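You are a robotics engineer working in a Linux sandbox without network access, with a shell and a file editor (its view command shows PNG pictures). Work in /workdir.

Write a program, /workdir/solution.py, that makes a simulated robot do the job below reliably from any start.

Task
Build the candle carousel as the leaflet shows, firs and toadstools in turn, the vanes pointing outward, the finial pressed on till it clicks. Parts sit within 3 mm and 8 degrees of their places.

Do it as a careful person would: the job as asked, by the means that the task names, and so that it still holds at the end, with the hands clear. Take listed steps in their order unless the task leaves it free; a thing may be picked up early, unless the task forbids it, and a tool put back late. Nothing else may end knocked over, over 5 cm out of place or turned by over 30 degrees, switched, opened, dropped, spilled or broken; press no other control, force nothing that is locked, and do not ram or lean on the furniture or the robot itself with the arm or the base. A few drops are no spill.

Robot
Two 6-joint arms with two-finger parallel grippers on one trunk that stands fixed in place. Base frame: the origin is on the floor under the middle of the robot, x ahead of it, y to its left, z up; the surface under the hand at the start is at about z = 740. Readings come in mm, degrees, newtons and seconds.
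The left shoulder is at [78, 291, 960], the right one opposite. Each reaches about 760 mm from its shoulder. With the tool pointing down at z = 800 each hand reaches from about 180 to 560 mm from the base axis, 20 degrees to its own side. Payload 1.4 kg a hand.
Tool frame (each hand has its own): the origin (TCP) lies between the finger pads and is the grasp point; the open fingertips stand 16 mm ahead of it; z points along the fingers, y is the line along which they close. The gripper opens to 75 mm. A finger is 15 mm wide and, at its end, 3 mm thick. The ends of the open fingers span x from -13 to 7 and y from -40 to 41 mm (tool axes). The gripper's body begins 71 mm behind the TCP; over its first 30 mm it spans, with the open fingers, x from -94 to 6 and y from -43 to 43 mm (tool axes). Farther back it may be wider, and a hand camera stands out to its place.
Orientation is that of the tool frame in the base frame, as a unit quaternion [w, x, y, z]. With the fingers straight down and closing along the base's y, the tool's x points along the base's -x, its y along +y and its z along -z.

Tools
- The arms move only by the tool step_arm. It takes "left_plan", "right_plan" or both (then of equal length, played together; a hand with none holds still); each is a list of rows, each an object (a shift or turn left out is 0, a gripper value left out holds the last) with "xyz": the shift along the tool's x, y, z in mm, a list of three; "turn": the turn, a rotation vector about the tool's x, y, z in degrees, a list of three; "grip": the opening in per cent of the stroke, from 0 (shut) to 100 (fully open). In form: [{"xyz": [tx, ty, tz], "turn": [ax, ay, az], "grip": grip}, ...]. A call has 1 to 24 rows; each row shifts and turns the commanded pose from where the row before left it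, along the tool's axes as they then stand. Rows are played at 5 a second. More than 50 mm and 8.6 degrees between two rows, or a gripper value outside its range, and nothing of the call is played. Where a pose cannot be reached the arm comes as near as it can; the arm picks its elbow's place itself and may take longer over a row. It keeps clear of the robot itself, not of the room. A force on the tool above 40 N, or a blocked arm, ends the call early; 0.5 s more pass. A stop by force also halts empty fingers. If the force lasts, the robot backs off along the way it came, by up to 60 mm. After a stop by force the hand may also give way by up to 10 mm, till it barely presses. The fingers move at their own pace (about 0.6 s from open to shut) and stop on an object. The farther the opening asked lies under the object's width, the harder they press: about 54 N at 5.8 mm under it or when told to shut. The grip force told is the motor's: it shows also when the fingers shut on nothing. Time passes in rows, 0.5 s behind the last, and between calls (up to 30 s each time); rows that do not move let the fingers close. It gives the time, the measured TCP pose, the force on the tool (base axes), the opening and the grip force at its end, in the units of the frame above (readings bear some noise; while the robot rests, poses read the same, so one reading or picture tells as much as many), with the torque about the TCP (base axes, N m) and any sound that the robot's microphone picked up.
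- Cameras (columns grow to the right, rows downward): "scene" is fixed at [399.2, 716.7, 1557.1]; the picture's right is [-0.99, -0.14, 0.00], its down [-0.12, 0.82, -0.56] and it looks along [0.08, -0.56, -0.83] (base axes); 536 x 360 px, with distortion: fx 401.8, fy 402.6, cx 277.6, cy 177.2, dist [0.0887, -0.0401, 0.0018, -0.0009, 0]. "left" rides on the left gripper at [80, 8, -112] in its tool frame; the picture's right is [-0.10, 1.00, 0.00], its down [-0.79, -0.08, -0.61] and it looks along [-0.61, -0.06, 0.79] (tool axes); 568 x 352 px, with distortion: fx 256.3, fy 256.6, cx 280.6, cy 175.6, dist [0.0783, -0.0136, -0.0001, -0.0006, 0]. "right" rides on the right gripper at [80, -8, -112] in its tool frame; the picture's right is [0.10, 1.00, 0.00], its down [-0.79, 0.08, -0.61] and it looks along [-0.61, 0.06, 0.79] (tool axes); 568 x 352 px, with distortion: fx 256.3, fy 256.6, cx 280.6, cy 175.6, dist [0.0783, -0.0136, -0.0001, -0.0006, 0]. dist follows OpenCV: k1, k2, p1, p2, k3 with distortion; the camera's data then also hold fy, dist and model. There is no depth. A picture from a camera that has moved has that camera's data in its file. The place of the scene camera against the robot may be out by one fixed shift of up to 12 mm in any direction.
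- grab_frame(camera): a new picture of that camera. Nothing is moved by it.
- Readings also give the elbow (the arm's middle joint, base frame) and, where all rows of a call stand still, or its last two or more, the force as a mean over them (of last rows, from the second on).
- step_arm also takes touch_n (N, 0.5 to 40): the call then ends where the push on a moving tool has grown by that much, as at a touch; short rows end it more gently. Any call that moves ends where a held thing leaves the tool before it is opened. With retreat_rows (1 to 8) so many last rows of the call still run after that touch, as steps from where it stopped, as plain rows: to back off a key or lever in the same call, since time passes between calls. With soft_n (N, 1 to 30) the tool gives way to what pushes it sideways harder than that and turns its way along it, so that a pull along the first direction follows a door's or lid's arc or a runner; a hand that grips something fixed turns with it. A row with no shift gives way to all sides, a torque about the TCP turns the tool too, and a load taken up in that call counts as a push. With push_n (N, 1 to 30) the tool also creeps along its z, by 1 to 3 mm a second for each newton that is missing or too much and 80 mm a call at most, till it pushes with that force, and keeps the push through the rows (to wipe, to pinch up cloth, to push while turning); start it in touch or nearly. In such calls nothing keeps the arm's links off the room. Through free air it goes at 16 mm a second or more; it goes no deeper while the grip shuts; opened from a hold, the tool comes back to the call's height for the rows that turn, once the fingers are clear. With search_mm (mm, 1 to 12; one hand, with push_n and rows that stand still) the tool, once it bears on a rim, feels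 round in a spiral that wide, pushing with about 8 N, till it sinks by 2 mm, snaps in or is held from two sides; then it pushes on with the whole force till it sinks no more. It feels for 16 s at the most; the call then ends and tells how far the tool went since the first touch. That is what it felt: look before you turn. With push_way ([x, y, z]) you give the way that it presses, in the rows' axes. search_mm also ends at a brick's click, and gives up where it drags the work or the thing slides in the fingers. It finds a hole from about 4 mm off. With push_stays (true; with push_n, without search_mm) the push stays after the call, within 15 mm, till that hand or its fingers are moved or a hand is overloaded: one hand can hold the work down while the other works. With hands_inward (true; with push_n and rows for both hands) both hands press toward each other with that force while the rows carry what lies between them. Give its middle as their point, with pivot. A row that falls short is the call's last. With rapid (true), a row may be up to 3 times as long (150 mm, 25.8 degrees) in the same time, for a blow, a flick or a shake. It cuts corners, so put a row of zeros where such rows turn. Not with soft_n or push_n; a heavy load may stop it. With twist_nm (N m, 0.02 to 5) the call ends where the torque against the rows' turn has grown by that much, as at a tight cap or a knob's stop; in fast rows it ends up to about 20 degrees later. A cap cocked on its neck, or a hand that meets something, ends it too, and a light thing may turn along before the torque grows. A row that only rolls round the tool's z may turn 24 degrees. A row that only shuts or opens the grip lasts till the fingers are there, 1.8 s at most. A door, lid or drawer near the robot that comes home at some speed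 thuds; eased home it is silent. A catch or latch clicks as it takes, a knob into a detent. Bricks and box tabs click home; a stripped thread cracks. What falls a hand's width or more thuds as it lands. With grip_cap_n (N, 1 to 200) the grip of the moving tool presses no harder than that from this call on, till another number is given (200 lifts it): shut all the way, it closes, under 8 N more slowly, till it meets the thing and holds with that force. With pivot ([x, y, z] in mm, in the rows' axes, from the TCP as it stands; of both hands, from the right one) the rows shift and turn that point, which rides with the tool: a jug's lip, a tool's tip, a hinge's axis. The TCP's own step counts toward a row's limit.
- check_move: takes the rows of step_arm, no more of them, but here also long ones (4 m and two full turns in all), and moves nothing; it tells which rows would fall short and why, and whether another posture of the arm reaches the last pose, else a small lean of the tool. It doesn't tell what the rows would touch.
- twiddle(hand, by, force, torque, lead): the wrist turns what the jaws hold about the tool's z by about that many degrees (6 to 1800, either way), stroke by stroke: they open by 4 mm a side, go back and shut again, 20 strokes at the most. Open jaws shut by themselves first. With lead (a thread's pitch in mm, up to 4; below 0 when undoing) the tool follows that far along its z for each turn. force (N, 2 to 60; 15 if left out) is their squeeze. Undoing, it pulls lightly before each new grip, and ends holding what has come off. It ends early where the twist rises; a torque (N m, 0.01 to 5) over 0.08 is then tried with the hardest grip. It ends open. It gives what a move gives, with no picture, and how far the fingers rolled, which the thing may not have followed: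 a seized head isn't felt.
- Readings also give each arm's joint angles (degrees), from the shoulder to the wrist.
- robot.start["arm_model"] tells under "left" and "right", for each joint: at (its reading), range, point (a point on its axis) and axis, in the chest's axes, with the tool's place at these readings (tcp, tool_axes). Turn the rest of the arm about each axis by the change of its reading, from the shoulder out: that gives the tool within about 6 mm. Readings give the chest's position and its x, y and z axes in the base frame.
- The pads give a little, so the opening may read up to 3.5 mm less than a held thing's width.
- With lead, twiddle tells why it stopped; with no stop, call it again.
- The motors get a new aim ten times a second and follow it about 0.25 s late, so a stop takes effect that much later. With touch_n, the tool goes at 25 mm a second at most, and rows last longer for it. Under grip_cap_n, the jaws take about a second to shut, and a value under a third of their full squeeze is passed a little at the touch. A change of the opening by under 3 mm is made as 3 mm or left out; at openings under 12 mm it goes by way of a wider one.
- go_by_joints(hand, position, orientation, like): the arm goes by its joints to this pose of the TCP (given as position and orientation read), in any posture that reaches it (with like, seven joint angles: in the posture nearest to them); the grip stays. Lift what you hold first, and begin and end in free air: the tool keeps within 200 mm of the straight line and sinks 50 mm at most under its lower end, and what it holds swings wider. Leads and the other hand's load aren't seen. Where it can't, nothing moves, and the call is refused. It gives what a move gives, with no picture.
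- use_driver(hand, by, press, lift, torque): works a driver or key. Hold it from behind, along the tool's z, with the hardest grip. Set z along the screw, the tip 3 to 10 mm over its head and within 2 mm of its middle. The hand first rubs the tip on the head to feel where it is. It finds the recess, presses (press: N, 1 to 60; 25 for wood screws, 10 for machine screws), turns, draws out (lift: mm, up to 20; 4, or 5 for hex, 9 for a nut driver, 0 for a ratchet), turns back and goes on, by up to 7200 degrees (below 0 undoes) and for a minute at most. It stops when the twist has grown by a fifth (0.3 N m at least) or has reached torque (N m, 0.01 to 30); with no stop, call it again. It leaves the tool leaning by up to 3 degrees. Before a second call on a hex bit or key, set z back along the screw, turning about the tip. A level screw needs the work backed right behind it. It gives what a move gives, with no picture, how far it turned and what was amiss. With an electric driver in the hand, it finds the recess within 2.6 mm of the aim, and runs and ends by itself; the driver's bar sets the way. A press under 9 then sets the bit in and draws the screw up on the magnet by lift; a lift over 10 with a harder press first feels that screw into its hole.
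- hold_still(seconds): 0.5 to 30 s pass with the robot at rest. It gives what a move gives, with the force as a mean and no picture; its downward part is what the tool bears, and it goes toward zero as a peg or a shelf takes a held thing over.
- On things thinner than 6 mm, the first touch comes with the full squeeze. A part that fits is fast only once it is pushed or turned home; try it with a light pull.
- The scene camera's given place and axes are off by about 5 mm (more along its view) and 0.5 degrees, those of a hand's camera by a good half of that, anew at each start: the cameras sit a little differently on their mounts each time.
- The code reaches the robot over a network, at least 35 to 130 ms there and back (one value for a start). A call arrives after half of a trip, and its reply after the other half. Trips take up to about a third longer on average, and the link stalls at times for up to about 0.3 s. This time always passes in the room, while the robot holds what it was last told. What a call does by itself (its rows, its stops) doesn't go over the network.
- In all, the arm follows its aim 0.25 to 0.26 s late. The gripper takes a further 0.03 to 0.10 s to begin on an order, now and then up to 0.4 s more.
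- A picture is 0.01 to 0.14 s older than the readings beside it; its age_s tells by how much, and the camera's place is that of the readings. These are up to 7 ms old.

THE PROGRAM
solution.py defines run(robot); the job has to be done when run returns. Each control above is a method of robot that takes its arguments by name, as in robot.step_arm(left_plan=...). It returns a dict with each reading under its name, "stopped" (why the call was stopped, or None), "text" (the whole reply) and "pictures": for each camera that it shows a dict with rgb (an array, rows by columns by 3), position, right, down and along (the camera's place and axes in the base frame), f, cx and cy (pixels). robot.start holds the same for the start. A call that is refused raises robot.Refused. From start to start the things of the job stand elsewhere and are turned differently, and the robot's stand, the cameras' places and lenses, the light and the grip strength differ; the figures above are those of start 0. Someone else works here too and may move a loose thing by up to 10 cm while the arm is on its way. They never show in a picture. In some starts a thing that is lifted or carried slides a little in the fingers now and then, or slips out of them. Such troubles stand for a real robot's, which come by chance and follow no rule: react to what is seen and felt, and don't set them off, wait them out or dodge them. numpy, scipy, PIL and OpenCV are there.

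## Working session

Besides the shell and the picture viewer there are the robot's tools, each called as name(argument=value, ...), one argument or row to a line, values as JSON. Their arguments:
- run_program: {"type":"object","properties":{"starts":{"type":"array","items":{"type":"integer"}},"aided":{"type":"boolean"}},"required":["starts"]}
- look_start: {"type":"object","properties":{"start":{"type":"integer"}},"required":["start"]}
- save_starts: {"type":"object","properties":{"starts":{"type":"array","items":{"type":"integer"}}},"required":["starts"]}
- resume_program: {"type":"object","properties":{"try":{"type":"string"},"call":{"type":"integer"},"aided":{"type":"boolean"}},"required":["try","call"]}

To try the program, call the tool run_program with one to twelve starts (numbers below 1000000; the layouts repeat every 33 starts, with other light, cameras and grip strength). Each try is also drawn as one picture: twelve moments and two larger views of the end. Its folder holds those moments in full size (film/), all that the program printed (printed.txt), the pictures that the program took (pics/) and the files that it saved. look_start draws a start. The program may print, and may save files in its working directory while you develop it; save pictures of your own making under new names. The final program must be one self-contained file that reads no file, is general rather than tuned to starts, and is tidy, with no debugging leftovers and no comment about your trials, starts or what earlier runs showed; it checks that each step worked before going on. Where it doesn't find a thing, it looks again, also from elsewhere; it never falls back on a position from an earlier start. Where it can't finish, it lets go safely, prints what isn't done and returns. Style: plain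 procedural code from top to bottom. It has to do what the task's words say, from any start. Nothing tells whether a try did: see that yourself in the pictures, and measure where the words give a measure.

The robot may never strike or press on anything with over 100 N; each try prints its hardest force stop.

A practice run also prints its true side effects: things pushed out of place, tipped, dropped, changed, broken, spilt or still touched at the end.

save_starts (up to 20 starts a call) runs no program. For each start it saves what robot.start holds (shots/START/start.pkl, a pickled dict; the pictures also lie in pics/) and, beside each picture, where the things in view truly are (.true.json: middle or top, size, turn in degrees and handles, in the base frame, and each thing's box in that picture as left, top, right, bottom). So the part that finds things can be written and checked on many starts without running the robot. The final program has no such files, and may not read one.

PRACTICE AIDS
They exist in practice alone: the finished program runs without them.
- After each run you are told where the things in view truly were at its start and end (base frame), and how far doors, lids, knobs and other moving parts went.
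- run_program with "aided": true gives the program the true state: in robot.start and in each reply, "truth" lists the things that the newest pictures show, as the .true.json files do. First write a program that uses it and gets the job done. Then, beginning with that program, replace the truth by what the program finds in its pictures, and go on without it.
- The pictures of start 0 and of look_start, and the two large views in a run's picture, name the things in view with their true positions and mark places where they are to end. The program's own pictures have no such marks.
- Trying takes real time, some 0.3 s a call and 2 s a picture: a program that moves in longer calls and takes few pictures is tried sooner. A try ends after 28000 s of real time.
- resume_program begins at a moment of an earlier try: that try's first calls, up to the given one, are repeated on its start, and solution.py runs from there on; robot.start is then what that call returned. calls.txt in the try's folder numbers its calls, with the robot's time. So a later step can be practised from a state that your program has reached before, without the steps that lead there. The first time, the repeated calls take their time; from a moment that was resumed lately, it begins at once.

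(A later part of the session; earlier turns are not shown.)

```bash
cd /workdir; cat exp.py dev.py td.py solution.py ll.sh
```

```text
from dev import *
import lib
LOG=open('log.txt','w') if '/runs/' in os.getcwd() else sys.stdout
def P(*a):
    print(*a,file=LOG); LOG.flush()
def begin(robot,s,replay=None,upto=None):
    R=Rec(robot,replay,upto); job=new_job(R); job.views=[]
    for h in job.hands: follow(job,h,[REST*(h.side,1,1,1,1,1)])
    for h in job.hands:
        job.views+=[find_kit(job,h)]+survey(job,h); rest(job,h)
    job.parts=truth_parts(layout_truth(s))
    for p in job.parts:
        fit([(v,p) for v in job.views],[loose(p,spread((2,2,.5),(2,2,20 if p.kind in('turntable','hub') else 2)))],[job.kit,*job.parts],(3,2,1.2)); p.views=list(job.views); p.built=False
    return R,job
N=[0]
def save(ims,cols=None):
    N[0]+=1; show(ims,cols or len(ims),1,f'dbg{N[0]:02d}.png' if LOG is not sys.stdout else '/workdir/v/a.png')
def scene(job): return [job.kit,*job.parts]
def pick(job,hand,part,grasp,lift=40):
    set_grip(job,hand,grasp.width+OPENING)
    ok=travel(job,hand,joints_for(hand,world(part)@grasp.T@at(0,0,-BACK_OFF))); assert ok
    v=look(job,hand); T=part.T.copy()
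    l,_=fit([(x,part) for x in part.views+[v]],[loose(part,spread(1,1))],scene(job),(2,1.2))
    goal=world(part)@grasp.T; glide(job,hand,goal); e=offset(tool_pose(hand),goal)
    if norm(e[:3])>1.5: glide(job,hand,goal)
    P('pick',part.kind,describe(grasp),'moved',offset(T,part.T)[:3],'err',e[:3],offset(tool_pose(hand),goal)[:3])
    set_grip(job,hand,0)
    G=inv(tool_pose(hand))@world(part); G[1,3]-=apply(G,apply(grasp.T,(0,0,0)))[1]
    part.T,part.parent,hand.held=G,hand.tool,part; g=hand.gap
    glide(job,hand,at(0,0,lift)@tool_pose(hand),4); P('  gap',g,hand.gap,'force',hand.force)
def helper(job,hand,target,pts):
    b=other(job,hand); poses=view_poses(b,target,(190,230,280,340)); own=unit(target-apply(tool_pose(hand),hand.mount[:3,3]))
    cost=60*abs(poses.ways@own)+.2*poses.distance+20*poses.across+.5*abs(angle(poses.ways,-UP)-60)
    return go_and_look(job,b,poses,cost,pts,[hand.held])
def stereo(job,hand,fixtures=(),prior=(1.5,3),pic=None):
    part=hand.held; V=[look(job,hand),look(job,other(job,hand))]; T=part.T.copy()
    U=[loose(v.tool,v.doubt) for v in V]+[loose(part,spread(*prior),apply(inv(part.T),(0,0,0)))]+[loose(f,spread(1,(2,2,8))) for f in fixtures]
    l,W=fit([(v,b) for v in V for b in(part,*fixtures)],U,scene(job),(4,2,1.2))
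    hand.fix=inv(modelled_pose(hand,hand.q,hand.errors))@hand.tool.T
    if pic is not None: save([crop(v,pic,50,400,[job.kit,part,*fixtures],scene(job)) for v in V]+[crop(v,pic,50,400) for v in V])
    return V,[round(agreement([x for x in l if x.view is v],part)[0],2) for v in V],offset(T,part.T,apply(inv(T),(0,0,0)))
def resync(job,hand,lift=0):
    T=hand.foot@links(joints_for(hand,at(0,0,lift)@tool_pose(hand)))[-1]
    record(job,job.robot.go_by_joints(hand=hand.name,position=T[:3,3].tolist(),orientation=np.roll(Rotation.from_matrix(T[:3,:3]).as_quat(),1).tolist())); hand.aim=solve_joints(inv(hand.foot)@T)
def odd(r): return [l for l in r['text'].split('\n') if not l.startswith(('time_s','left_','right_','chest','left joints','right joints'))]
def family(job,f): return [p for p in job.parts if p.parent is f]
def find_spin(job,views,body,period):
    T=body.T.copy(); sc=[]
    for a in np.arange(0,period,4):
        body.T=T@spin(a); l,_=fit([(v,body) for v in views],[],scene(job),(2,))
        sc.append(sum(x.match[x.left==DARK].sum() for x in l))
    body.T=T@spin(4*np.argmax(sc)); return 4*np.argmax(sc),round(max(sc),1),round(np.median(sc),1)
def line_up(job,hand,goal,height,fixtures,mouths,tol=.7,extra=3,amp=4.2):
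    part=hand.held
    def wanted(up): return joints_for(hand,at(0,0,up)@world(goal)@inv(part.T))
    low,high=wanted(height),wanted(height+9)
    path=np.r_[[high],shaken(np.tile(high,(18,1)),amp,1),[high],high+np.array([.3,.7,1])[:,None]*(low-high)+LAG*np.clip((low-high)/.15,-1,1)]
    path+=wanted(height+extra)-low
    msg=''
    for i in range(7):
        play(job,hand,path); m=stereo(job,hand,fixtures,prior=(.7,1))
        miss=apply(world(part),mouths)-apply(at(0,0,height)@world(goal),mouths); o=offset(world(goal),world(part))[3:]
        msg+=f' {miss.ravel().round(1)}'
        if norm(miss[:,:2]).max()<tol and -1.5<miss[0,2]<2: break
        path+=(wanted(height)-hand.q)*(1,.8,.5,.4,.35,.3,.3)[i]
    P('   tries',msg,m[1])
def sink(job,hand,mm,rows,shake=0):
    d=joints_for(hand,at(0,0,-mm)@tool_pose(hand))-hand.q
    path=hand.aim+np.linspace(0,1,rows+1)[1:,None]*d
    play(job,hand,shaken(path,shake,shake)); hand.aim=hand.aim
    if shake: play(job,hand,shaken(np.tile(path[-1],(8,1)),shake,0))
def install(job,kind,goals,depth,fixtures=(),mouths=[(0,0,0)],period=None,part=None,plan=None,release=True):
    t=time.time(); part=part or [p for p in job.parts if p.kind==kind and not p.built][0]; mouths=np.array(mouths,float)
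    pl=plan or plan_direct(job,part,goals); h=pl.hand; rest(job,other(job,h)); pick(job,h,part,pl.grasp)
    v=look(job,h); T0=part.T.copy(); l,_=fit([(v,part)],[loose(part,spread(1.5,3),apply(inv(part.T),(0,0,0)))],scene(job),(4,2,1.2)); P('  inhand',round(agreement(l)[0],2),offset(T0,part.T,apply(inv(T0),(0,0,0))))
    c,g,T=best_place(h,kind,Bag(T=inv(part.T),width=pl.grasp.width),goals,surroundings(job,h,partner=False))
    if g is None: c,g,T=best_place(h,kind,pl.grasp,goals,surroundings(job,h,partner=False)); P('  nominal grasp used')
    set_world(g,T)
    assert travel(job,h,joints_for(h,at(0,0,depth+22)@T@inv(part.T)))
    tgt=apply(T,mouths[0])+(depth+8)*UP
    assert helper(job,h,tgt,np.r_[tgt+ring(5,4,-5),tgt+ring(5,4,20)]) is not None
    m=stereo(job,h,fixtures,pic=tgt); P('  stereo',m[1:])
    if period: P('  spin',find_spin(job,m[0],fixtures[0],period))
    for k in range(3):
        line_up(job,h,g,depth+2,fixtures,mouths,extra=3)
        sink(job,h,7,2); z=offset(world(g),world(part)); P('  first',z[:3],h.force)
        if z[2]<depth-1.2: break
        glide(job,h,at(0,0,8)@tool_pose(h))
    sink(job,h,z[2]+8,8,1.8); P('  second',offset(world(g),world(part))[:3],h.force,odd(job.robot.log[-1][2]))
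    m=stereo(job,h,fixtures,prior=(.7,1),pic=tgt-depth*UP); P('  seated',m[1],offset(world(g),world(part)))
    if release: let_go(job,h,g,pl.grasp.width,fixtures)
    goals[:]=[x for x in goals if x is not g]; P('  time',round(time.time()-t),len(job.robot.log)); return part,h,g
def let_go(job,h,g,width,fixtures):
    part=h.held
    play(job,h,[h.q]); set_grip(job,h,width+9); W=world(part); part.parent=g.parent; set_world(part,W); h.held=None; part.built=True
    glide(job,h,tool_pose(h)@at(0,0,-BACK_OFF),5)
    V=[look(job,x) for x in job.hands]
    l,_=fit([(v,b) for v in V for b in(part,*fixtures)],[loose(part,spread(1,2))]+[loose(f,spread(1,(2,2,8))) for f in fixtures],scene(job),(4,2,1.2)); P('  left',round(agreement(l,part)[0],2),offset(world(g),world(part)),[offset(np.eye(4),f.T) for f in fixtures])
    return V
def ckpt(job,name=None,**more):
    r=job.robot; job.robot=None; n=len(r.log)+getattr(job,'base',0)
    pickle.dump((job,n,more),open(name or f'ck{n:04d}.pkl','wb')); job.robot=r; return n
def restore(robot,f):
    job,n,more=pickle.load(open(f,'rb')); job.base=n; job.robot=Rec(robot)
    for p in job.parts: p.shape=SHAPES[p.kind]
    job.kit.shape=KIT
    return job,Bag(**more)

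def hold_over(job,part,goals,height,tgt_local=(0,0,0),fixtures=()):
    pl=plan_direct(job,part,goals); h=pl.hand; rest(job,other(job,h)); pick(job,h,part,pl.grasp)
    v=look(job,h); T0=part.T.copy(); l,_=fit([(v,part)],[loose(part,spread(1.5,3),apply(inv(part.T),(0,0,0)))],scene(job),(4,2,1.2)); P('  inhand',round(agreement(l)[0],2),offset(T0,part.T,apply(inv(T0),(0,0,0))))
    c,g,T=best_place(h,part.kind,pl.grasp,goals,surroundings(job,h,partner=False)); set_world(g,T)
    assert travel(job,h,joints_for(h,at(0,0,height+20)@T@inv(part.T)))
    tgt=apply(T,tgt_local)+(height+8)*UP
    assert helper(job,h,tgt,np.r_[tgt+ring(5,4,-5),tgt+ring(5,4,20)]) is not None
    m=stereo(job,h,fixtures,pic=tgt); P('  stereo',m[1:]); return pl,h,g,tgt
"""Development helpers: recording, replaying, drawing."""
import pickle,glob,os,time,sys,json
import lib
from lib import *
from mont import mont
np.set_printoptions(precision=2,suppress=True,linewidth=170)
class Rec:
    """Wraps a robot (or replays a record first) and logs all calls."""
    def __init__(s,robot=None,replay=None,upto=None,out='rec.pkl'):
        s.robot=robot; s.log=[]; s.old=[]; s.t=0
        if replay:
            R=load(replay); s.start=R[0]; s.old=R[1:][:upto]
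        else: s.start=robot.start
        s.f=open(out,'wb') if robot else None
        if s.f: pickle.dump(s.start,s.f)
        s.Refused=robot.Refused if robot else type('Refused',(Exception,),{})
    def __getattr__(s,name):
        def call(**kw):
            n=len(s.log)
            if n<len(s.old):
                nm,k,r=s.old[n]
                if nm!=name: raise EOFError(f'replay diverged at {n}: {nm} vs {name}')
            elif s.robot is None: raise EOFError('end of record')
            else:
                t=time.time()
                try: r=getattr(s.robot,name)(**kw)
                except s.Refused as e: r=('refused',str(e))
                s.t+=time.time()-t
            s.log.append((name,kw,r))
            if s.f: pickle.dump(s.log[-1],s.f); s.f.flush()
            if isinstance(r,tuple): raise s.Refused(r[1])
            return r
        return call
def rundir(x):
    if isinstance(x,str) and os.path.isdir(x): return x
    D=sorted(glob.glob('/workdir/runs/*_start*'),key=lambda s:int(os.path.basename(s).split('_')[0]))
    return D[x] if x<0 else [d for d in D if int(os.path.basename(d).split('_')[0])==x][0]
def load(x=-1):
    R=[]
    with open(rundir(x)+'/rec.pkl','rb') as f:
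        while True:
            try: R.append(pickle.load(f))
            except (EOFError,pickle.UnpicklingError): return R
def draw(v,bodies,scene=None,s=2,col=(0,255,255),img=None,flip=True):
    im=cv2.resize(cv2.cvtColor(v.rgb,cv2.COLOR_RGB2BGR),None,fx=s,fy=s,interpolation=cv2.INTER_CUBIC) if img is None else img
    for b in bodies:
        c=contour(v,b,bodies if scene is None else scene,3/s)
        for p in np.round((c.uv+.5)*s-.5).astype(int): im[p[1],p[0]]=col
    return im[::-1,::-1].copy() if flip else im
def crop(v,p,r=40,size=300,bodies=(),scene=None,gain=1):
    s=size/(2*r); c=pixels(v,np.array(p,float))
    M=np.array([[-s,0,size/2+s*c[0]],[0,-s,size/2+s*c[1]]])
    im=cv2.warpAffine(cv2.cvtColor(v.rgb,cv2.COLOR_RGB2BGR),M,(size,size),flags=cv2.INTER_CUBIC); im=np.uint8(np.clip(im*float(gain),0,255))
    for b in bodies:
        for q in np.round(np.c_[contour(v,b,bodies if scene is None else scene,1).uv,np.ones(len(contour(v,b,bodies if scene is None else scene,1).uv))]@M.T).astype(int):
            if (q>=0).all() and (q<size).all(): im[q[1],q[0]]=(0,255,255)
    return im
def show(ims,cols=3,s=1,out='/workdir/v/a.png'): mont(ims,out,cols,s)
def replay_survey(x):
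    R=Rec(replay=rundir(x)); job=new_job(R); V=[]
    for name,kw,r in R.old:
        if name=='step_arm': record(job,r)
        elif name=='grab_frame':
            job.robot=Bag(grab_frame=lambda camera:r); v=look(job,job.hands[kw['camera']=='right']); v.truth=r.get('truth'); V.append(v)
    return job,V
KINDS={'spindle turntable':'turntable','fir figure':'fir','toadstool figure':'toadstool','turned pillar':'pillar','top beam':'beam','small candle':'candle','fan hub':'hub','fan vane':'vane','glitter finial':'finial'}
def kit_true(truth):
    c=sorted([t['centre'] for t in truth if t['name']=='small candle'],key=lambda c:c[1]); c=np.array(c); d=c[-1]-c[0]
    return frame((*c.mean(0)[:2],749))@spin(np.degrees(np.arctan2(-d[0],d[1])))@at(163.3,0)
def truth_parts(truth,K=None):
    K=kit_true(truth) if K is None else K; P=[]
    for t in truth:
        k=KINDS[t['name']]; sh=SHAPES[k]
        P.append(node(inv(K)@frame(t['centre'])@spin(t['yaw'])@frame(-sh.middle),shape=sh,kind=k,steady=False,tilt=t['tilt'],views=[]))
    return P
def layout_truth(s):
    T={}
    for c in ['scene','left','right']:
        for t in json.load(open(f'/workdir/shots/{s%33}/pics/000_{c}.true.json'))['things']: T[(t['name'],tuple(t['centre']))]=t
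    return list(T.values())
def fake_job(s):
    st=pickle.load(open(f'/workdir/shots/{s}/start.pkl','rb')); job=new_job(Bag(start=st)); tr=layout_truth(s); K=kit_true(tr)
    job.parts=truth_parts(tr); job.stand.T=inv(K)
    for h in job.hands: h.origin=inv(K)@h.foot; h.q=h.aim=REST*(h.side,1,1,1,1,1)
    return job
def describe(g): 
    z=g.T[:3,2]; return f'at{apply(g.T,(0,0,0))} w{g.width} tilt{angle(z,-UP):.0f}'
def motions(x):
    """(hand, aims of the rows, reading before, reading after) of each step_arm call"""
    R=load(x); job=new_job(Bag(start=R[0])); aim={h.name:links(h.q)[-1] for h in job.hands}; out=[]
    for name,kw,r in R[1:]:
        if name!='step_arm' or isinstance(r,tuple): continue
        for h in job.hands:
            if h.name+'_plan' in kw:
                P=[aim[h.name]]
                for row in kw[h.name+'_plan']: P.append(P[-1]@frame(row.get('xyz',(0,0,0)))@turn(row.get('turn',(0,0,0))))
                aim[h.name]=P[-1]; q=h.q; record(job,r); out.append((h.name,solve_joints(np.array(P)),q,h.q))
    return out
def cache_survey(d):
    s=int(d.split('start')[-1]); job,V=replay_survey(d); job.robot=None
    for v in V: v.image=None; v.likeness=None
    pickle.dump((job,V),open(f'/workdir/ds/{s%33}.pkl','wb'))
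def survey_of(s):
    job,V=pickle.load(open(f'/workdir/ds/{s%33}.pkl','rb')); job.kit.shape=KIT
    for v in V: v.image=cv2.GaussianBlur(v.rgb.astype(np.float32),(0,0),0.6); v.likeness=colour_maps(v)
    job.views=[v for v in V if v.found]; return job
from dev import *
verbose='-v' in sys.argv
for s in [int(a) for a in sys.argv[1:] if a!='-v']:
    job=survey_of(s); t=time.time(); L=[]
    lib.DEBUG=lambda k,a,p:L.append((k,a,p))
    find_parts(job,job.views); out=f'{s}: {time.time()-t:.0f}s tries {len(L)} missing '+str([k for k in COUNTS if missing(job,k)])
    for q in truth_parts(layout_truth(s)):
        c=apply(q.T,q.shape.middle); m=[p for p in job.parts if p.kind==q.kind]
        if not m: continue
        p=min(m,key=lambda p:norm(apply(p.T,p.shape.middle)-c)); d=apply(p.T,p.shape.middle)-c; tl=angle(p.T[:3,2],UP)
        if q.kind=='beam': tl=min(tl,180-tl)
        if norm(d)>2.5 or abs(tl-q.tilt)>4: out+=f' [{q.kind} {c.round()} d{d.round(1)} tilt {tl:.0f}/{q.tilt}]'
    out+=' low '+' '.join(f'{p.kind}{p.match:.2f}' for p in job.parts if p.match<.56)
    F=[(round(float(p.match),2),k) for k,a,p in L if p is not None and not any(x.kind==k and difference(k,x.T,p.T)<12 for x in job.parts)]
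    print(out,'false',sorted(F)[-1:],flush=True)
    if verbose:
        for k,a,p in L: print('   ',k,a.round(),p and (round(float(p.match),2),len(p.views),apply(p.T,p.shape.middle).round(),round(angle(p.T[:3,2],UP))))
    pickle.dump([(p.kind,p.T,p.match) for p in job.parts],open(f'ds/p{s}.pkl','wb'))
import sys; sys.path.insert(0,'/workdir')
from exp import *
def run(robot):
    R=Rec(robot); job=new_job(R); job.views=[]
    for h in job.hands: follow(job,h,[REST*(h.side,1,1,1,1,1)])
    for h in job.hands:
        job.views+=[find_kit(job,h)]+survey(job,h); rest(job,h)
    P(len(job.views),[round(float(v.match),2) for v in job.views])
#!/bin/bash
# prints the log of the last run and makes a montage of its debug pictures
d=$(ls -d /workdir/runs/*_start* | sort | tail -1); echo $d; sed 's/np.float64//g; s/array//g' $d/log.txt | tail -n ${1:-200}
python3 - <<EOG
import glob,sys; sys.path.insert(0,'/workdir')
from mont import mont
f=sorted(glob.glob('$d/dbg*.png'))${2:-}
if f: mont(f,'/workdir/v/a.png',1,1)
EOG
```

run_program(
  starts=[38,46,47,48,49,50,51,52,53,54,55,56],
)

```text
start 38: the program ran to its end; ended at 82 s after 52 calls; force stops 0; side effects: none; picture: runs/019_start38/film.png
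truly, at the start (base frame, mm): spindle turntable middle [624.0, 216.0, 824.0], turned -90.0 degrees; fir figure middle [538.0, 410.0, 776.0], turned 173.0 degrees; toadstool figure middle [582.0, 326.0, 769.0], turned -17.0 degrees; fir figure middle [492.0, 247.0, 776.0], turned 46.0 degrees; toadstool figure middle [377.0, 113.0, 769.0], turned 171.0 degrees; turned pillar middle [624.0, 369.0, 810.0], turned -90.0 degrees; turned pillar middle [624.0, 313.0, 810.0], turned -90.0 degrees; top beam middle [439.0, 281.0, 753.0], turned -90.0 degrees; small candle middle [424.0, 91.0, 780.0], turned -90.0 degrees; small candle middle [424.0, 41.0, 780.0], turned -90.0 degrees; small candle middle [424.0, -9.0, 780.0], turned -90.0 degrees; small candle middle [424.0, -59.0, 780.0], turned -90.0 degrees; fan hub middle [381.0, -165.0, 773.0], turned 117.0 degrees; fan vane middle [524.0, -184.0, 764.0], turned -90.0 degrees; fan vane middle [590.0, -184.0, 764.0], turned -90.0 degrees; fan vane middle [664.0, -144.0, 760.0], turned 31.0 degrees
truly, at the end (base frame, mm): spindle turntable middle [624.0, 216.0, 824.0], turned -90.0 degrees; fir figure middle [538.0, 410.0, 776.0], turned 173.0 degrees; toadstool figure middle [582.0, 326.0, 769.0], turned -17.0 degrees; fir figure middle [492.0, 247.0, 776.0], turned 46.0 degrees; toadstool figure middle [377.0, 113.0, 769.0], turned 171.0 degrees; turned pillar middle [624.0, 369.0, 810.0], turned -90.0 degrees; turned pillar middle [624.0, 313.0, 810.0], turned -90.0 degrees; top beam middle [439.0, 281.0, 753.0], turned -90.0 degrees; small candle middle [424.0, 91.0, 780.0], turned -90.0 degrees; small candle middle [424.0, 41.0, 780.0], turned -90.0 degrees; small candle middle [424.0, -9.0, 780.0], turned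 -90.0 degrees; small candle middle [424.0, -59.0, 780.0], turned -90.0 degrees; fan hub middle [381.0, -165.0, 773.0], turned 117.0 degrees; fan vane middle [524.0, -184.0, 764.0], turned -90.0 degrees; fan vane middle [590.0, -184.0, 764.0], turned -90.0 degrees; fan vane middle [664.0, -144.0, 760.0], turned 31.0 degrees

start 46: the program ran to its end; ended at 88 s after 58 calls; force stops 0; side effects: none; picture: runs/019_start46/film.png
truly, at the start (base frame, mm): spindle turntable middle [520.0, 273.0, 824.0], turned -108.0 degrees; fir figure middle [479.0, 465.0, 776.0], turned -34.0 degrees; toadstool figure middle [443.0, 517.0, 760.0], turned 104.0 degrees; fir figure middle [336.0, 367.0, 776.0], turned -164.0 degrees; toadstool figure middle [234.0, 205.0, 769.0], turned -39.0 degrees; turned pillar middle [474.0, 419.0, 810.0], turned -90.0 degrees; turned pillar middle [474.0, 363.0, 810.0], turned -90.0 degrees; top beam middle [289.0, 331.0, 753.0], turned -90.0 degrees; small candle middle [274.0, 141.0, 780.0], turned -90.0 degrees; small candle middle [274.0, 91.0, 780.0], turned -90.0 degrees; small candle middle [274.0, 41.0, 780.0], turned -90.0 degrees; small candle middle [274.0, -9.0, 780.0], turned -90.0 degrees; fan hub middle [284.0, -140.0, 773.0], turned -22.0 degrees; fan vane middle [374.0, -134.0, 764.0], turned -90.0 degrees; fan vane middle [440.0, -134.0, 764.0], turned -90.0 degrees; fan vane middle [527.0, -88.0, 761.0], turned 93.0 degrees
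truly, at the end (base frame, mm): spindle turntable middle [520.0, 273.0, 824.0], turned -108.0 degrees; fir figure middle [479.0, 465.0, 776.0], turned -34.0 degrees; fir figure middle [336.0, 367.0, 776.0], turned -164.0 degrees; toadstool figure middle [234.0, 205.0, 769.0], turned -39.0 degrees; turned pillar middle [474.0, 419.0, 810.0], turned -90.0 degrees; turned pillar middle [474.0, 363.0, 810.0], turned -90.0 degrees; top beam middle [289.0, 331.0, 753.0], turned -90.0 degrees; small candle middle [274.0, 141.0, 780.0], turned -90.0 degrees; small candle middle [274.0, 91.0, 780.0], turned -90.0 degrees; small candle middle [274.0, 41.0, 780.0], turned -90.0 degrees; small candle middle [274.0, -9.0, 780.0], turned -90.0 degrees; fan hub middle [284.0, -140.0, 773.0], turned -22.0 degrees; fan vane middle [374.0, -134.0, 764.0], turned -90.0 degrees; fan vane middle [440.0, -134.0, 764.0], turned -90.0 degrees; fan vane middle [527.0, -88.0, 761.0], turned 93.0 degrees; fan vane middle [410.0, -313.0, 753.0], turned -50.0 degrees

start 47: the program ran to its end; ended at 82 s after 53 calls; force stops 0; side effects: none; picture: runs/019_start47/film.png
truly, at the start (base frame, mm): spindle turntable middle [659.0, 409.0, 806.0], turned 77.0 degrees; fir figure middle [398.0, 441.0, 776.0], turned -67.0 degrees; toadstool figure middle [460.0, 303.0, 769.0], turned -168.0 degrees; fir figure middle [351.0, 520.0, 751.0], turned -7.0 degrees; toadstool figure middle [290.0, 322.0, 769.0], turned -15.0 degrees; turned pillar middle [524.0, 419.0, 810.0], turned -90.0 degrees; turned pillar middle [524.0, 363.0, 810.0], turned -90.0 degrees; top beam middle [339.0, 331.0, 753.0], turned -90.0 degrees; small candle middle [324.0, 141.0, 780.0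], turned -90.0 degrees; small candle middle [324.0, 91.0, 780.0], turned -90.0 degrees; small candle middle [324.0, 41.0, 780.0], turned -90.0 degrees; small candle middle [324.0, -9.0, 780.0], turned -90.0 degrees; fan hub middle [294.0, -133.0, 773.0], turned 101.0 degrees; fan vane middle [424.0, -134.0, 764.0], turned -90.0 degrees; fan vane middle [493.0, -150.0, 759.0], turned -94.0 degrees; fan vane middle [556.0, -134.0, 764.0], turned -90.0 degrees
truly, at the end (base frame, mm): spindle turntable middle [659.0, 409.0, 806.0], turned 77.0 degrees; fir figure middle [398.0, 441.0, 776.0], turned -67.0 degrees; toadstool figure middle [460.0, 303.0, 769.0], turned -168.0 degrees; fir figure middle [351.0, 520.0, 751.0], turned -7.0 degrees; toadstool figure middle [290.0, 322.0, 769.0], turned -15.0 degrees; turned pillar middle [524.0, 419.0, 810.0], turned -90.0 degrees; turned pillar middle [524.0, 363.0, 810.0], turned -90.0 degrees; top beam middle [339.0, 331.0, 753.0], turned -90.0 degrees; small candle middle [324.0, 141.0, 780.0], turned -90.0 degrees; small candle middle [324.0, 91.0, 780.0], turned -90.0 degrees; small candle middle [324.0, 41.0, 780.0], turned -90.0 degrees; small candle middle [324.0, -9.0, 780.0], turned -90.0 degrees; fan hub middle [294.0, -133.0, 773.0], turned 101.0 degrees; fan vane middle [424.0, -134.0, 764.0], turned -90.0 degrees; fan vane middle [493.0, -150.0, 759.0], turned -94.0 degrees; fan vane middle [556.0, -134.0, 764.0], turned -90.0 degrees

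start 48: the program ran to its end; ended at 92 s after 57 calls; force stops 0; side effects: none; picture: runs/019_start48/film.png
truly, at the start (base frame, mm): spindle turntable middle [499.0, 246.0, 824.0], turned 87.0 degrees; fir figure middle [513.0, 479.0, 767.0], turned 115.0 degrees; toadstool figure middle [267.0, 391.0, 769.0], turned -174.0 degrees; fir figure middle [467.0, 517.0, 767.0], turned -64.0 degrees; toadstool figure middle [214.0, 298.0, 760.0], turned -17.0 degrees; turned pillar middle [474.0, 419.0, 810.0], turned -90.0 degrees; turned pillar middle [474.0, 363.0, 810.0], turned -90.0 degrees; top beam middle [317.0, 308.0, 753.0], turned -81.0 degrees; small candle middle [274.0, 141.0, 780.0], turned -90.0 degrees; small candle middle [274.0, 91.0, 780.0], turned -90.0 degrees; small candle middle [274.0, 41.0, 780.0], turned -90.0 degrees; small candle middle [274.0, -9.0, 780.0], turned -90.0 degrees; fan hub middle [268.0, -99.0, 773.0], turned -120.0 degrees; fan vane middle [207.0, 23.0, 755.0], turned 107.0 degrees; fan vane middle [440.0, -134.0, 764.0], turned -90.0 degrees; fan vane middle [561.0, -91.0, 751.0], turned 34.0 degrees
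truly, at the end (base frame, mm): spindle turntable middle [499.0, 246.0, 824.0], turned 87.0 degrees; fir figure middle [513.0, 479.0, 767.0], turned 115.0 degrees; toadstool figure middle [267.0, 391.0, 769.0], turned -174.0 degrees; fir figure middle [467.0, 517.0, 767.0], turned -64.0 degrees; toadstool figure middle [214.0, 298.0, 760.0], turned -17.0 degrees; turned pillar middle [474.0, 419.0, 810.0], turned -90.0 degrees; turned pillar middle [474.0, 363.0, 810.0], turned -90.0 degrees; top beam middle [317.0, 308.0, 753.0], turned -81.0 degrees; small candle middle [274.0, 141.0, 780.0], turned -90.0 degrees; small candle middle [274.0, 91.0, 780.0], turned -90.0 degrees; small candle middle [274.0, 41.0, 780.0], turned -90.0 degrees; small candle middle [274.0, -9.0, 780.0], turned -90.0 degrees; fan hub middle [268.0, -99.0, 773.0], turned -120.0 degrees; fan vane middle [207.0, 23.0, 755.0], turned 107.0 degrees; fan vane middle [440.0, -134.0, 764.0], turned -90.0 degrees; fan vane middle [561.0, -91.0, 751.0], turned 34.0 degrees

start 49: the program ran to its end; ended at 84 s after 52 calls; force stops 0; side effects: none; picture: runs/019_start49/film.png
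truly, at the start (base frame, mm): spindle turntable middle [574.0, 166.0, 824.0], turned -90.0 degrees; fir figure middle [431.0, 311.0, 776.0], turned 154.0 degrees; toadstool figure middle [523.0, 241.0, 769.0], turned 176.0 degrees; fir figure middle [374.0, 345.0, 776.0], turned -80.0 degrees; toadstool figure middle [664.0, 218.0, 760.0], turned 118.0 degrees; turned pillar middle [574.0, 319.0, 810.0], turned -90.0 degrees; turned pillar middle [574.0, 263.0, 810.0], turned -90.0 degrees; top beam middle [367.0, 251.0, 753.0], turned -8.0 degrees; small candle middle [374.0, 41.0, 780.0], turned -90.0 degrees; small candle middle [374.0, -9.0, 780.0], turned -90.0 degrees; small candle middle [374.0, -59.0, 780.0], turned -90.0 degrees; small candle middle [374.0, -109.0, 780.0], turned -90.0 degrees; fan hub middle [355.0, -205.0, 773.0], turned 145.0 degrees; fan vane middle [335.0, -74.0, 759.0], turned -98.0 degrees; fan vane middle [480.0, -251.0, 759.0], turned -176.0 degrees; fan vane middle [669.0, -234.0, 755.0], turned -81.0 degrees
truly, at the end (base frame, mm): spindle turntable middle [574.0, 166.0, 824.0], turned -90.0 degrees; fir figure middle [431.0, 311.0, 776.0], turned 154.0 degrees; toadstool figure middle [523.0, 241.0, 769.0], turned 176.0 degrees; fir figure middle [374.0, 345.0, 776.0], turned -80.0 degrees; toadstool figure middle [664.0, 218.0, 760.0], turned 118.0 degrees; turned pillar middle [574.0, 319.0, 810.0], turned -90.0 degrees; turned pillar middle [574.0, 263.0, 810.0], turned -90.0 degrees; top beam middle [367.0, 251.0, 753.0], turned -8.0 degrees; small candle middle [374.0, 41.0, 780.0], turned -90.0 degrees; small candle middle [374.0, -9.0, 780.0], turned -90.0 degrees; small candle middle [374.0, -59.0, 780.0],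 turned -90.0 degrees; small candle middle [374.0, -109.0, 780.0], turned -90.0 degrees; fan hub middle [355.0, -205.0, 773.0], turned 145.0 degrees; fan vane middle [335.0, -74.0, 759.0], turned -98.0 degrees; fan vane middle [480.0, -251.0, 759.0], turned -176.0 degrees; fan vane middle [669.0, -234.0, 755.0], turned -81.0 degrees

start 50: the program ran to its end; ended at 88 s after 55 calls; force stops 0; side effects: none; picture: runs/019_start50/film.png
truly, at the start (base frame, mm): spindle turntable middle [524.0, 216.0, 824.0], turned -90.0 degrees; fir figure middle [471.0, 405.0, 776.0], turned -116.0 degrees; toadstool figure middle [352.0, 433.0, 760.0], turned -2.0 degrees; fir figure middle [486.0, 297.0, 776.0], turned -84.0 degrees; toadstool figure middle [278.0, 129.0, 769.0], turned -18.0 degrees; turned pillar middle [524.0, 369.0, 810.0], turned -90.0 degrees; turned pillar middle [524.0, 313.0, 810.0], turned -90.0 degrees; top beam middle [368.0, 243.0, 753.0], turned -76.0 degrees; small candle middle [324.0, 91.0, 780.0], turned -90.0 degrees; small candle middle [324.0, 41.0, 780.0], turned -90.0 degrees; small candle middle [324.0, -9.0, 780.0], turned -90.0 degrees; small candle middle [324.0, -59.0, 780.0], turned -90.0 degrees; fan hub middle [254.0, -168.0, 766.0], turned -160.0 degrees; fan vane middle [435.0, -178.0, 755.0], turned -106.0 degrees; fan vane middle [490.0, -184.0, 764.0], turned -90.0 degrees; fan vane middle [582.0, -147.0, 758.0], turned 71.0 degrees
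truly, at the end (base frame, mm): spindle turntable middle [524.0, 216.0, 824.0], turned -90.0 degrees; fir figure middle [471.0, 405.0, 776.0], turned -116.0 degrees; toadstool figure middle [352.0, 433.0, 760.0], turned -2.0 degrees; fir figure middle [486.0, 297.0, 776.0], turned -84.0 degrees; toadstool figure middle [278.0, 129.0, 769.0], turned -18.0 degrees; turned pillar middle [524.0, 369.0, 810.0], turned -90.0 degrees; turned pillar middle [524.0, 313.0, 810.0], turned -90.0 degrees; top beam middle [368.0, 243.0, 753.0], turned -76.0 degrees; small candle middle [324.0, 91.0, 780.0], turned -90.0 degrees; small candle middle [324.0, 41.0, 780.0], turned -90.0 degrees; small candle middle [324.0, -9.0, 780.0], turned -90.0 degrees; small candle middle [324.0, -59.0, 780.0], turned -90.0 degrees; fan hub middle [254.0, -168.0, 766.0], turned -160.0 degrees; fan vane middle [435.0, -178.0, 755.0], turned -106.0 degrees; fan vane middle [490.0, -184.0, 764.0], turned -90.0 degrees; fan vane middle [582.0, -147.0, 758.0], turned 71.0 degrees

start 51: the program ran to its end; ended at 84 s after 53 calls; force stops 0; side effects: none; picture: runs/019_start51/film.png
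truly, at the start (base frame, mm): spindle turntable middle [644.0, 261.0, 824.0], turned 94.0 degrees; fir figure middle [533.0, 486.0, 767.0], turned 92.0 degrees; toadstool figure middle [370.0, 418.0, 769.0], turned 58.0 degrees; fir figure middle [534.0, 273.0, 776.0], turned -157.0 degrees; toadstool figure middle [440.0, 262.0, 769.0], turned 139.0 degrees; turned pillar middle [574.0, 419.0, 810.0], turned -90.0 degrees; turned pillar middle [574.0, 363.0, 810.0], turned -90.0 degrees; top beam middle [360.0, 303.0, 753.0], turned -111.0 degrees; small candle middle [374.0, 141.0, 780.0], turned -90.0 degrees; small candle middle [374.0, 91.0, 780.0], turned -90.0 degrees; small candle middle [374.0, 41.0, 780.0], turned -90.0 degrees; small candle middle [374.0, -9.0, 780.0], turned -90.0 degrees; fan hub middle [376.0, -98.0, 773.0], turned -61.0 degrees; fan vane middle [474.0, -134.0, 764.0], turned -90.0 degrees; fan vane middle [540.0, -134.0, 764.0], turned -90.0 degrees; fan vane middle [662.0, -129.0, 750.0], turned -113.0 degrees
truly, at the end (base frame, mm): spindle turntable middle [644.0, 261.0, 824.0], turned 94.0 degrees; fir figure middle [533.0, 486.0, 767.0], turned 92.0 degrees; toadstool figure middle [370.0, 418.0, 769.0], turned 58.0 degrees; fir figure middle [534.0, 273.0, 776.0], turned -157.0 degrees; toadstool figure middle [440.0, 262.0, 769.0], turned 139.0 degrees; turned pillar middle [574.0, 419.0, 810.0], turned -90.0 degrees; turned pillar middle [574.0, 363.0, 810.0], turned -90.0 degrees; top beam middle [360.0, 303.0, 753.0], turned -111.0 degrees; small candle middle [374.0, 141.0, 780.0], turned -90.0 degrees; small candle middle [374.0, 91.0, 780.0], turned -90.0 degrees; small candle middle [374.0, 41.0, 780.0], turned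 -90.0 degrees; small candle middle [374.0, -9.0, 780.0], turned -90.0 degrees; fan hub middle [376.0, -98.0, 773.0], turned -61.0 degrees; fan vane middle [474.0, -134.0, 764.0], turned -90.0 degrees; fan vane middle [540.0, -134.0, 764.0], turned -90.0 degrees; fan vane middle [662.0, -129.0, 750.0], turned -113.0 degrees

start 52: the program ran to its end; ended at 94 s after 59 calls; force stops 0; side effects: none; picture: runs/019_start52/film.png
truly, at the start (base frame, mm): spindle turntable middle [535.0, 323.0, 824.0], turned -140.0 degrees; fir figure middle [417.0, 555.0, 767.0], turned 133.0 degrees; toadstool figure middle [331.0, 434.0, 769.0], turned 43.0 degrees; fir figure middle [408.0, 386.0, 776.0], turned 12.0 degrees; toadstool figure middle [244.0, 312.0, 769.0], turned -49.0 degrees; turned pillar middle [474.0, 469.0, 810.0], turned -90.0 degrees; turned pillar middle [474.0, 413.0, 810.0], turned -90.0 degrees; top beam middle [289.0, 381.0, 753.0], turned -90.0 degrees; small candle middle [274.0, 191.0, 780.0], turned -90.0 degrees; small candle middle [274.0, 141.0, 780.0], turned -90.0 degrees; small candle middle [274.0, 91.0, 780.0], turned -90.0 degrees; small candle middle [274.0, 41.0, 780.0], turned -90.0 degrees; fan hub middle [250.0, -20.0, 773.0], turned 8.0 degrees; fan vane middle [374.0, -84.0, 764.0], turned -90.0 degrees; fan vane middle [440.0, -84.0, 764.0], turned -90.0 degrees; fan vane middle [570.0, -55.0, 754.0], turned 14.0 degrees
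truly, at the end (base frame, mm): spindle turntable middle [457.0, 248.0, 815.0], turned -165.0 degrees; fir figure middle [417.0, 555.0, 767.0], turned 133.0 degrees; toadstool figure middle [331.0, 434.0, 769.0], turned 43.0 degrees; fir figure middle [408.0, 386.0, 776.0], turned 12.0 degrees; toadstool figure middle [244.0, 312.0, 769.0], turned -49.0 degrees; turned pillar middle [474.0, 469.0, 810.0], turned -90.0 degrees; turned pillar middle [474.0, 413.0, 810.0], turned -90.0 degrees; top beam middle [289.0, 381.0, 753.0], turned -90.0 degrees; small candle middle [274.0, 191.0, 780.0], turned -90.0 degrees; small candle middle [274.0, 141.0, 780.0], turned -90.0 degrees; small candle middle [274.0, 91.0, 780.0], turned -90.0 degrees; small candle middle [274.0, 41.0, 780.0], turned -90.0 degrees; fan hub middle [250.0, -20.0, 773.0], turned 8.0 degrees; fan vane middle [374.0, -84.0, 764.0], turned -90.0 degrees; fan vane middle [440.0, -84.0, 764.0], turned -90.0 degrees; fan vane middle [570.0, -55.0, 754.0], turned 14.0 degrees

start 53: the program ran to its end; ended at 82 s after 53 calls; force stops 0; side effects: none; picture: runs/019_start53/film.png
truly, at the start (base frame, mm): spindle turntable middle [642.0, 225.0, 806.0], turned 96.0 degrees; fir figure middle [440.0, 463.0, 776.0], turned 60.0 degrees; toadstool figure middle [476.0, 361.0, 769.0], turned -48.0 degrees; fir figure middle [377.0, 361.0, 760.0], turned -84.0 degrees; toadstool figure middle [284.0, 85.0, 769.0], turned 178.0 degrees; turned pillar middle [524.0, 419.0, 810.0], turned -90.0 degrees; turned pillar middle [524.0, 363.0, 810.0], turned -90.0 degrees; top beam middle [301.0, 284.0, 753.0], turned 105.0 degrees; small candle middle [324.0, 141.0, 780.0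], turned -90.0 degrees; small candle middle [324.0, 91.0, 780.0], turned -90.0 degrees; small candle middle [324.0, 41.0, 780.0], turned -90.0 degrees; small candle middle [324.0, -9.0, 780.0], turned -90.0 degrees; fan hub middle [308.0, -126.0, 773.0], turned 43.0 degrees; fan vane middle [421.0, -100.0, 760.0], turned -101.0 degrees; fan vane middle [490.0, -134.0, 764.0], turned -90.0 degrees; fan vane middle [556.0, -134.0, 764.0], turned -90.0 degrees
truly, at the end (base frame, mm): spindle turntable middle [642.0, 225.0, 806.0], turned 96.0 degrees; fir figure middle [440.0, 463.0, 776.0], turned 60.0 degrees; toadstool figure middle [476.0, 361.0, 769.0], turned -48.0 degrees; fir figure middle [377.0, 361.0, 760.0], turned -84.0 degrees; toadstool figure middle [284.0, 85.0, 769.0], turned 178.0 degrees; turned pillar middle [524.0, 419.0, 810.0], turned -90.0 degrees; turned pillar middle [524.0, 363.0, 810.0], turned -90.0 degrees; top beam middle [301.0, 284.0, 753.0], turned 105.0 degrees; small candle middle [324.0, 141.0, 780.0], turned -90.0 degrees; small candle middle [324.0, 91.0, 780.0], turned -90.0 degrees; small candle middle [324.0, 41.0, 780.0], turned -90.0 degrees; small candle middle [324.0, -9.0, 780.0], turned -90.0 degrees; fan hub middle [308.0, -126.0, 773.0], turned 43.0 degrees; fan vane middle [421.0, -100.0, 760.0], turned -101.0 degrees; fan vane middle [490.0, -134.0, 764.0], turned -90.0 degrees; fan vane middle [556.0, -134.0, 764.0], turned -90.0 degrees

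start 54: the program ran to its end; ended at 88 s after 53 calls; force stops 0; side effects: none; picture: runs/019_start54/film.png
truly, at the start (base frame, mm): spindle turntable middle [574.0, 166.0, 824.0], turned -90.0 degrees; fir figure middle [450.0, 331.0, 776.0], turned 5.0 degrees; toadstool figure middle [443.0, 262.0, 769.0], turned -93.0 degrees; fir figure middle [430.0, 214.0, 776.0], turned -144.0 degrees; toadstool figure middle [325.0, -11.0, 769.0], turned 11.0 degrees; turned pillar middle [574.0, 319.0, 810.0], turned -90.0 degrees; turned pillar middle [574.0, 263.0, 810.0], turned -90.0 degrees; top beam middle [363.0, 332.0, 753.0], turned -74.0 degrees; small candle middle [374.0, 41.0, 780.0], turned -90.0 degrees; small candle middle [374.0, -9.0, 780.0], turned -90.0 degrees; small candle middle [374.0, -59.0, 780.0], turned -90.0 degrees; small candle middle [374.0, -109.0, 780.0], turned -90.0 degrees; fan hub middle [398.0, -239.0, 773.0], turned 179.0 degrees; fan vane middle [474.0, -234.0, 764.0], turned -90.0 degrees; fan vane middle [540.0, -234.0, 764.0], turned -90.0 degrees; fan vane middle [672.0, -233.0, 754.0], turned 19.0 degrees
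truly, at the end (base frame, mm): spindle turntable middle [574.0, 166.0, 824.0], turned -90.0 degrees; fir figure middle [450.0, 331.0, 776.0], turned 5.0 degrees; toadstool figure middle [443.0, 262.0, 769.0], turned -93.0 degrees; fir figure middle [430.0, 214.0, 776.0], turned -144.0 degrees; toadstool figure middle [325.0, -11.0, 769.0], turned 11.0 degrees; turned pillar middle [574.0, 319.0, 810.0], turned -90.0 degrees; turned pillar middle [574.0, 263.0, 810.0], turned -90.0 degrees; top beam middle [363.0, 332.0, 753.0], turned -74.0 degrees; small candle middle [374.0, 41.0, 780.0], turned -90.0 degrees; small candle middle [374.0, -9.0, 780.0], turned -90.0 degrees; small candle middle [374.0, -59.0, 780.0], turned -90.0 degrees; small candle middle [374.0, -109.0, 780.0], turned -90.0 degrees; fan hub middle [398.0, -239.0, 773.0], turned 179.0 degrees; fan vane middle [474.0, -234.0, 764.0], turned -90.0 degrees; fan vane middle [540.0, -234.0, 764.0], turned -90.0 degrees; fan vane middle [672.0, -233.0, 754.0], turned 19.0 degrees

start 55: the program ran to its end; ended at 90 s after 53 calls; force stops 0; side effects: none; picture: runs/019_start55/film.png
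truly, at the start (base frame, mm): spindle turntable middle [544.0, 322.0, 824.0], turned -70.0 degrees; fir figure middle [504.0, 525.0, 767.0], turned 27.0 degrees; toadstool figure middle [280.0, 403.0, 769.0], turned -87.0 degrees; fir figure middle [262.0, 359.0, 776.0], turned 1.0 degrees; toadstool figure middle [535.0, 416.0, 769.0], turned 170.0 degrees; turned pillar middle [474.0, 469.0, 810.0], turned -90.0 degrees; turned pillar middle [474.0, 413.0, 810.0], turned -90.0 degrees; top beam middle [279.0, 489.0, 753.0], turned -177.0 degrees; small candle middle [274.0, 191.0, 780.0], turned -90.0 degrees; small candle middle [274.0, 141.0, 780.0], turned -90.0 degrees; small candle middle [274.0, 91.0, 780.0], turned -90.0 degrees; small candle middle [274.0, 41.0, 780.0], turned -90.0 degrees; fan hub middle [292.0, -53.0, 773.0], turned 44.0 degrees; fan vane middle [374.0, -84.0, 764.0], turned -90.0 degrees; fan vane middle [447.0, -51.0, 760.0], turned -7.0 degrees; fan vane middle [558.0, -68.0, 750.0], turned 13.0 degrees
truly, at the end (base frame, mm): spindle turntable middle [544.0, 322.0, 824.0], turned -70.0 degrees; fir figure middle [504.0, 525.0, 767.0], turned 27.0 degrees; toadstool figure middle [280.0, 403.0, 769.0], turned -87.0 degrees; fir figure middle [262.0, 359.0, 776.0], turned 1.0 degrees; toadstool figure middle [535.0, 416.0, 769.0], turned 170.0 degrees; turned pillar middle [474.0, 469.0, 810.0], turned -90.0 degrees; turned pillar middle [474.0, 413.0, 810.0], turned -90.0 degrees; top beam middle [279.0, 489.0, 753.0], turned -177.0 degrees; small candle middle [274.0, 191.0, 780.0], turned -90.0 degrees; small candle middle [274.0, 141.0, 780.0], turned -90.0 degrees; small candle middle [274.0, 91.0, 780.0], turned -90.0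 degrees; small candle middle [274.0, 41.0, 780.0], turned -90.0 degrees; fan hub middle [292.0, -53.0, 773.0], turned 44.0 degrees; fan vane middle [374.0, -84.0, 764.0], turned -90.0 degrees; fan vane middle [447.0, -51.0, 760.0], turned -7.0 degrees; fan vane middle [558.0, -68.0, 750.0], turned 13.0 degrees

start 56: the program ran to its end; ended at 89 s after 53 calls; force stops 0; side effects: none; picture: runs/019_start56/film.png
truly, at the start (base frame, mm): spindle turntable middle [641.0, 264.0, 824.0], turned -11.0 degrees; fir figure middle [436.0, 404.0, 776.0], turned 119.0 degrees; toadstool figure middle [437.0, 277.0, 769.0], turned -140.0 degrees; fir figure middle [527.0, 304.0, 776.0], turned -82.0 degrees; toadstool figure middle [340.0, 320.0, 769.0], turned -46.0 degrees; turned pillar middle [574.0, 419.0, 810.0], turned -90.0 degrees; turned pillar middle [574.0, 363.0, 810.0], turned -90.0 degrees; top beam middle [389.0, 331.0, 753.0], turned -90.0 degrees; small candle middle [374.0, 141.0, 780.0], turned -90.0 degrees; small candle middle [374.0, 91.0, 780.0], turned -90.0 degrees; small candle middle [374.0, 41.0, 780.0], turned -90.0 degrees; small candle middle [374.0, -9.0, 780.0], turned -90.0 degrees; fan hub middle [372.0, -143.0, 773.0], turned 8.0 degrees; fan vane middle [474.0, -134.0, 764.0], turned -90.0 degrees; fan vane middle [540.0, -134.0, 764.0], turned -90.0 degrees; fan vane middle [665.0, -82.0, 754.0], turned -17.0 degrees
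truly, at the end (base frame, mm): spindle turntable middle [641.0, 264.0, 824.0], turned -11.0 degrees; fir figure middle [436.0, 404.0, 776.0], turned 119.0 degrees; toadstool figure middle [437.0, 277.0, 769.0], turned -140.0 degrees; fir figure middle [527.0, 304.0, 776.0], turned -82.0 degrees; toadstool figure middle [340.0, 320.0, 769.0], turned -46.0 degrees; turned pillar middle [574.0, 419.0, 810.0], turned -90.0 degrees; turned pillar middle [574.0, 363.0, 810.0], turned -90.0 degrees; top beam middle [389.0, 331.0, 753.0], turned -90.0 degrees; small candle middle [374.0, 141.0, 780.0], turned -90.0 degrees; small candle middle [374.0, 91.0, 780.0], turned -90.0 degrees; small candle middle [374.0, 41.0, 780.0], turned -90.0 degrees; small candle middle [374.0, -9.0, 780.0], turned -90.0 degrees; fan hub middle [372.0, -143.0, 773.0], turned 8.0 degrees; fan vane middle [474.0, -134.0, 764.0], turned -90.0 degrees; fan vane middle [540.0, -134.0, 764.0], turned -90.0 degrees; fan vane middle [665.0, -82.0, 754.0], turned -17.0 degrees
```

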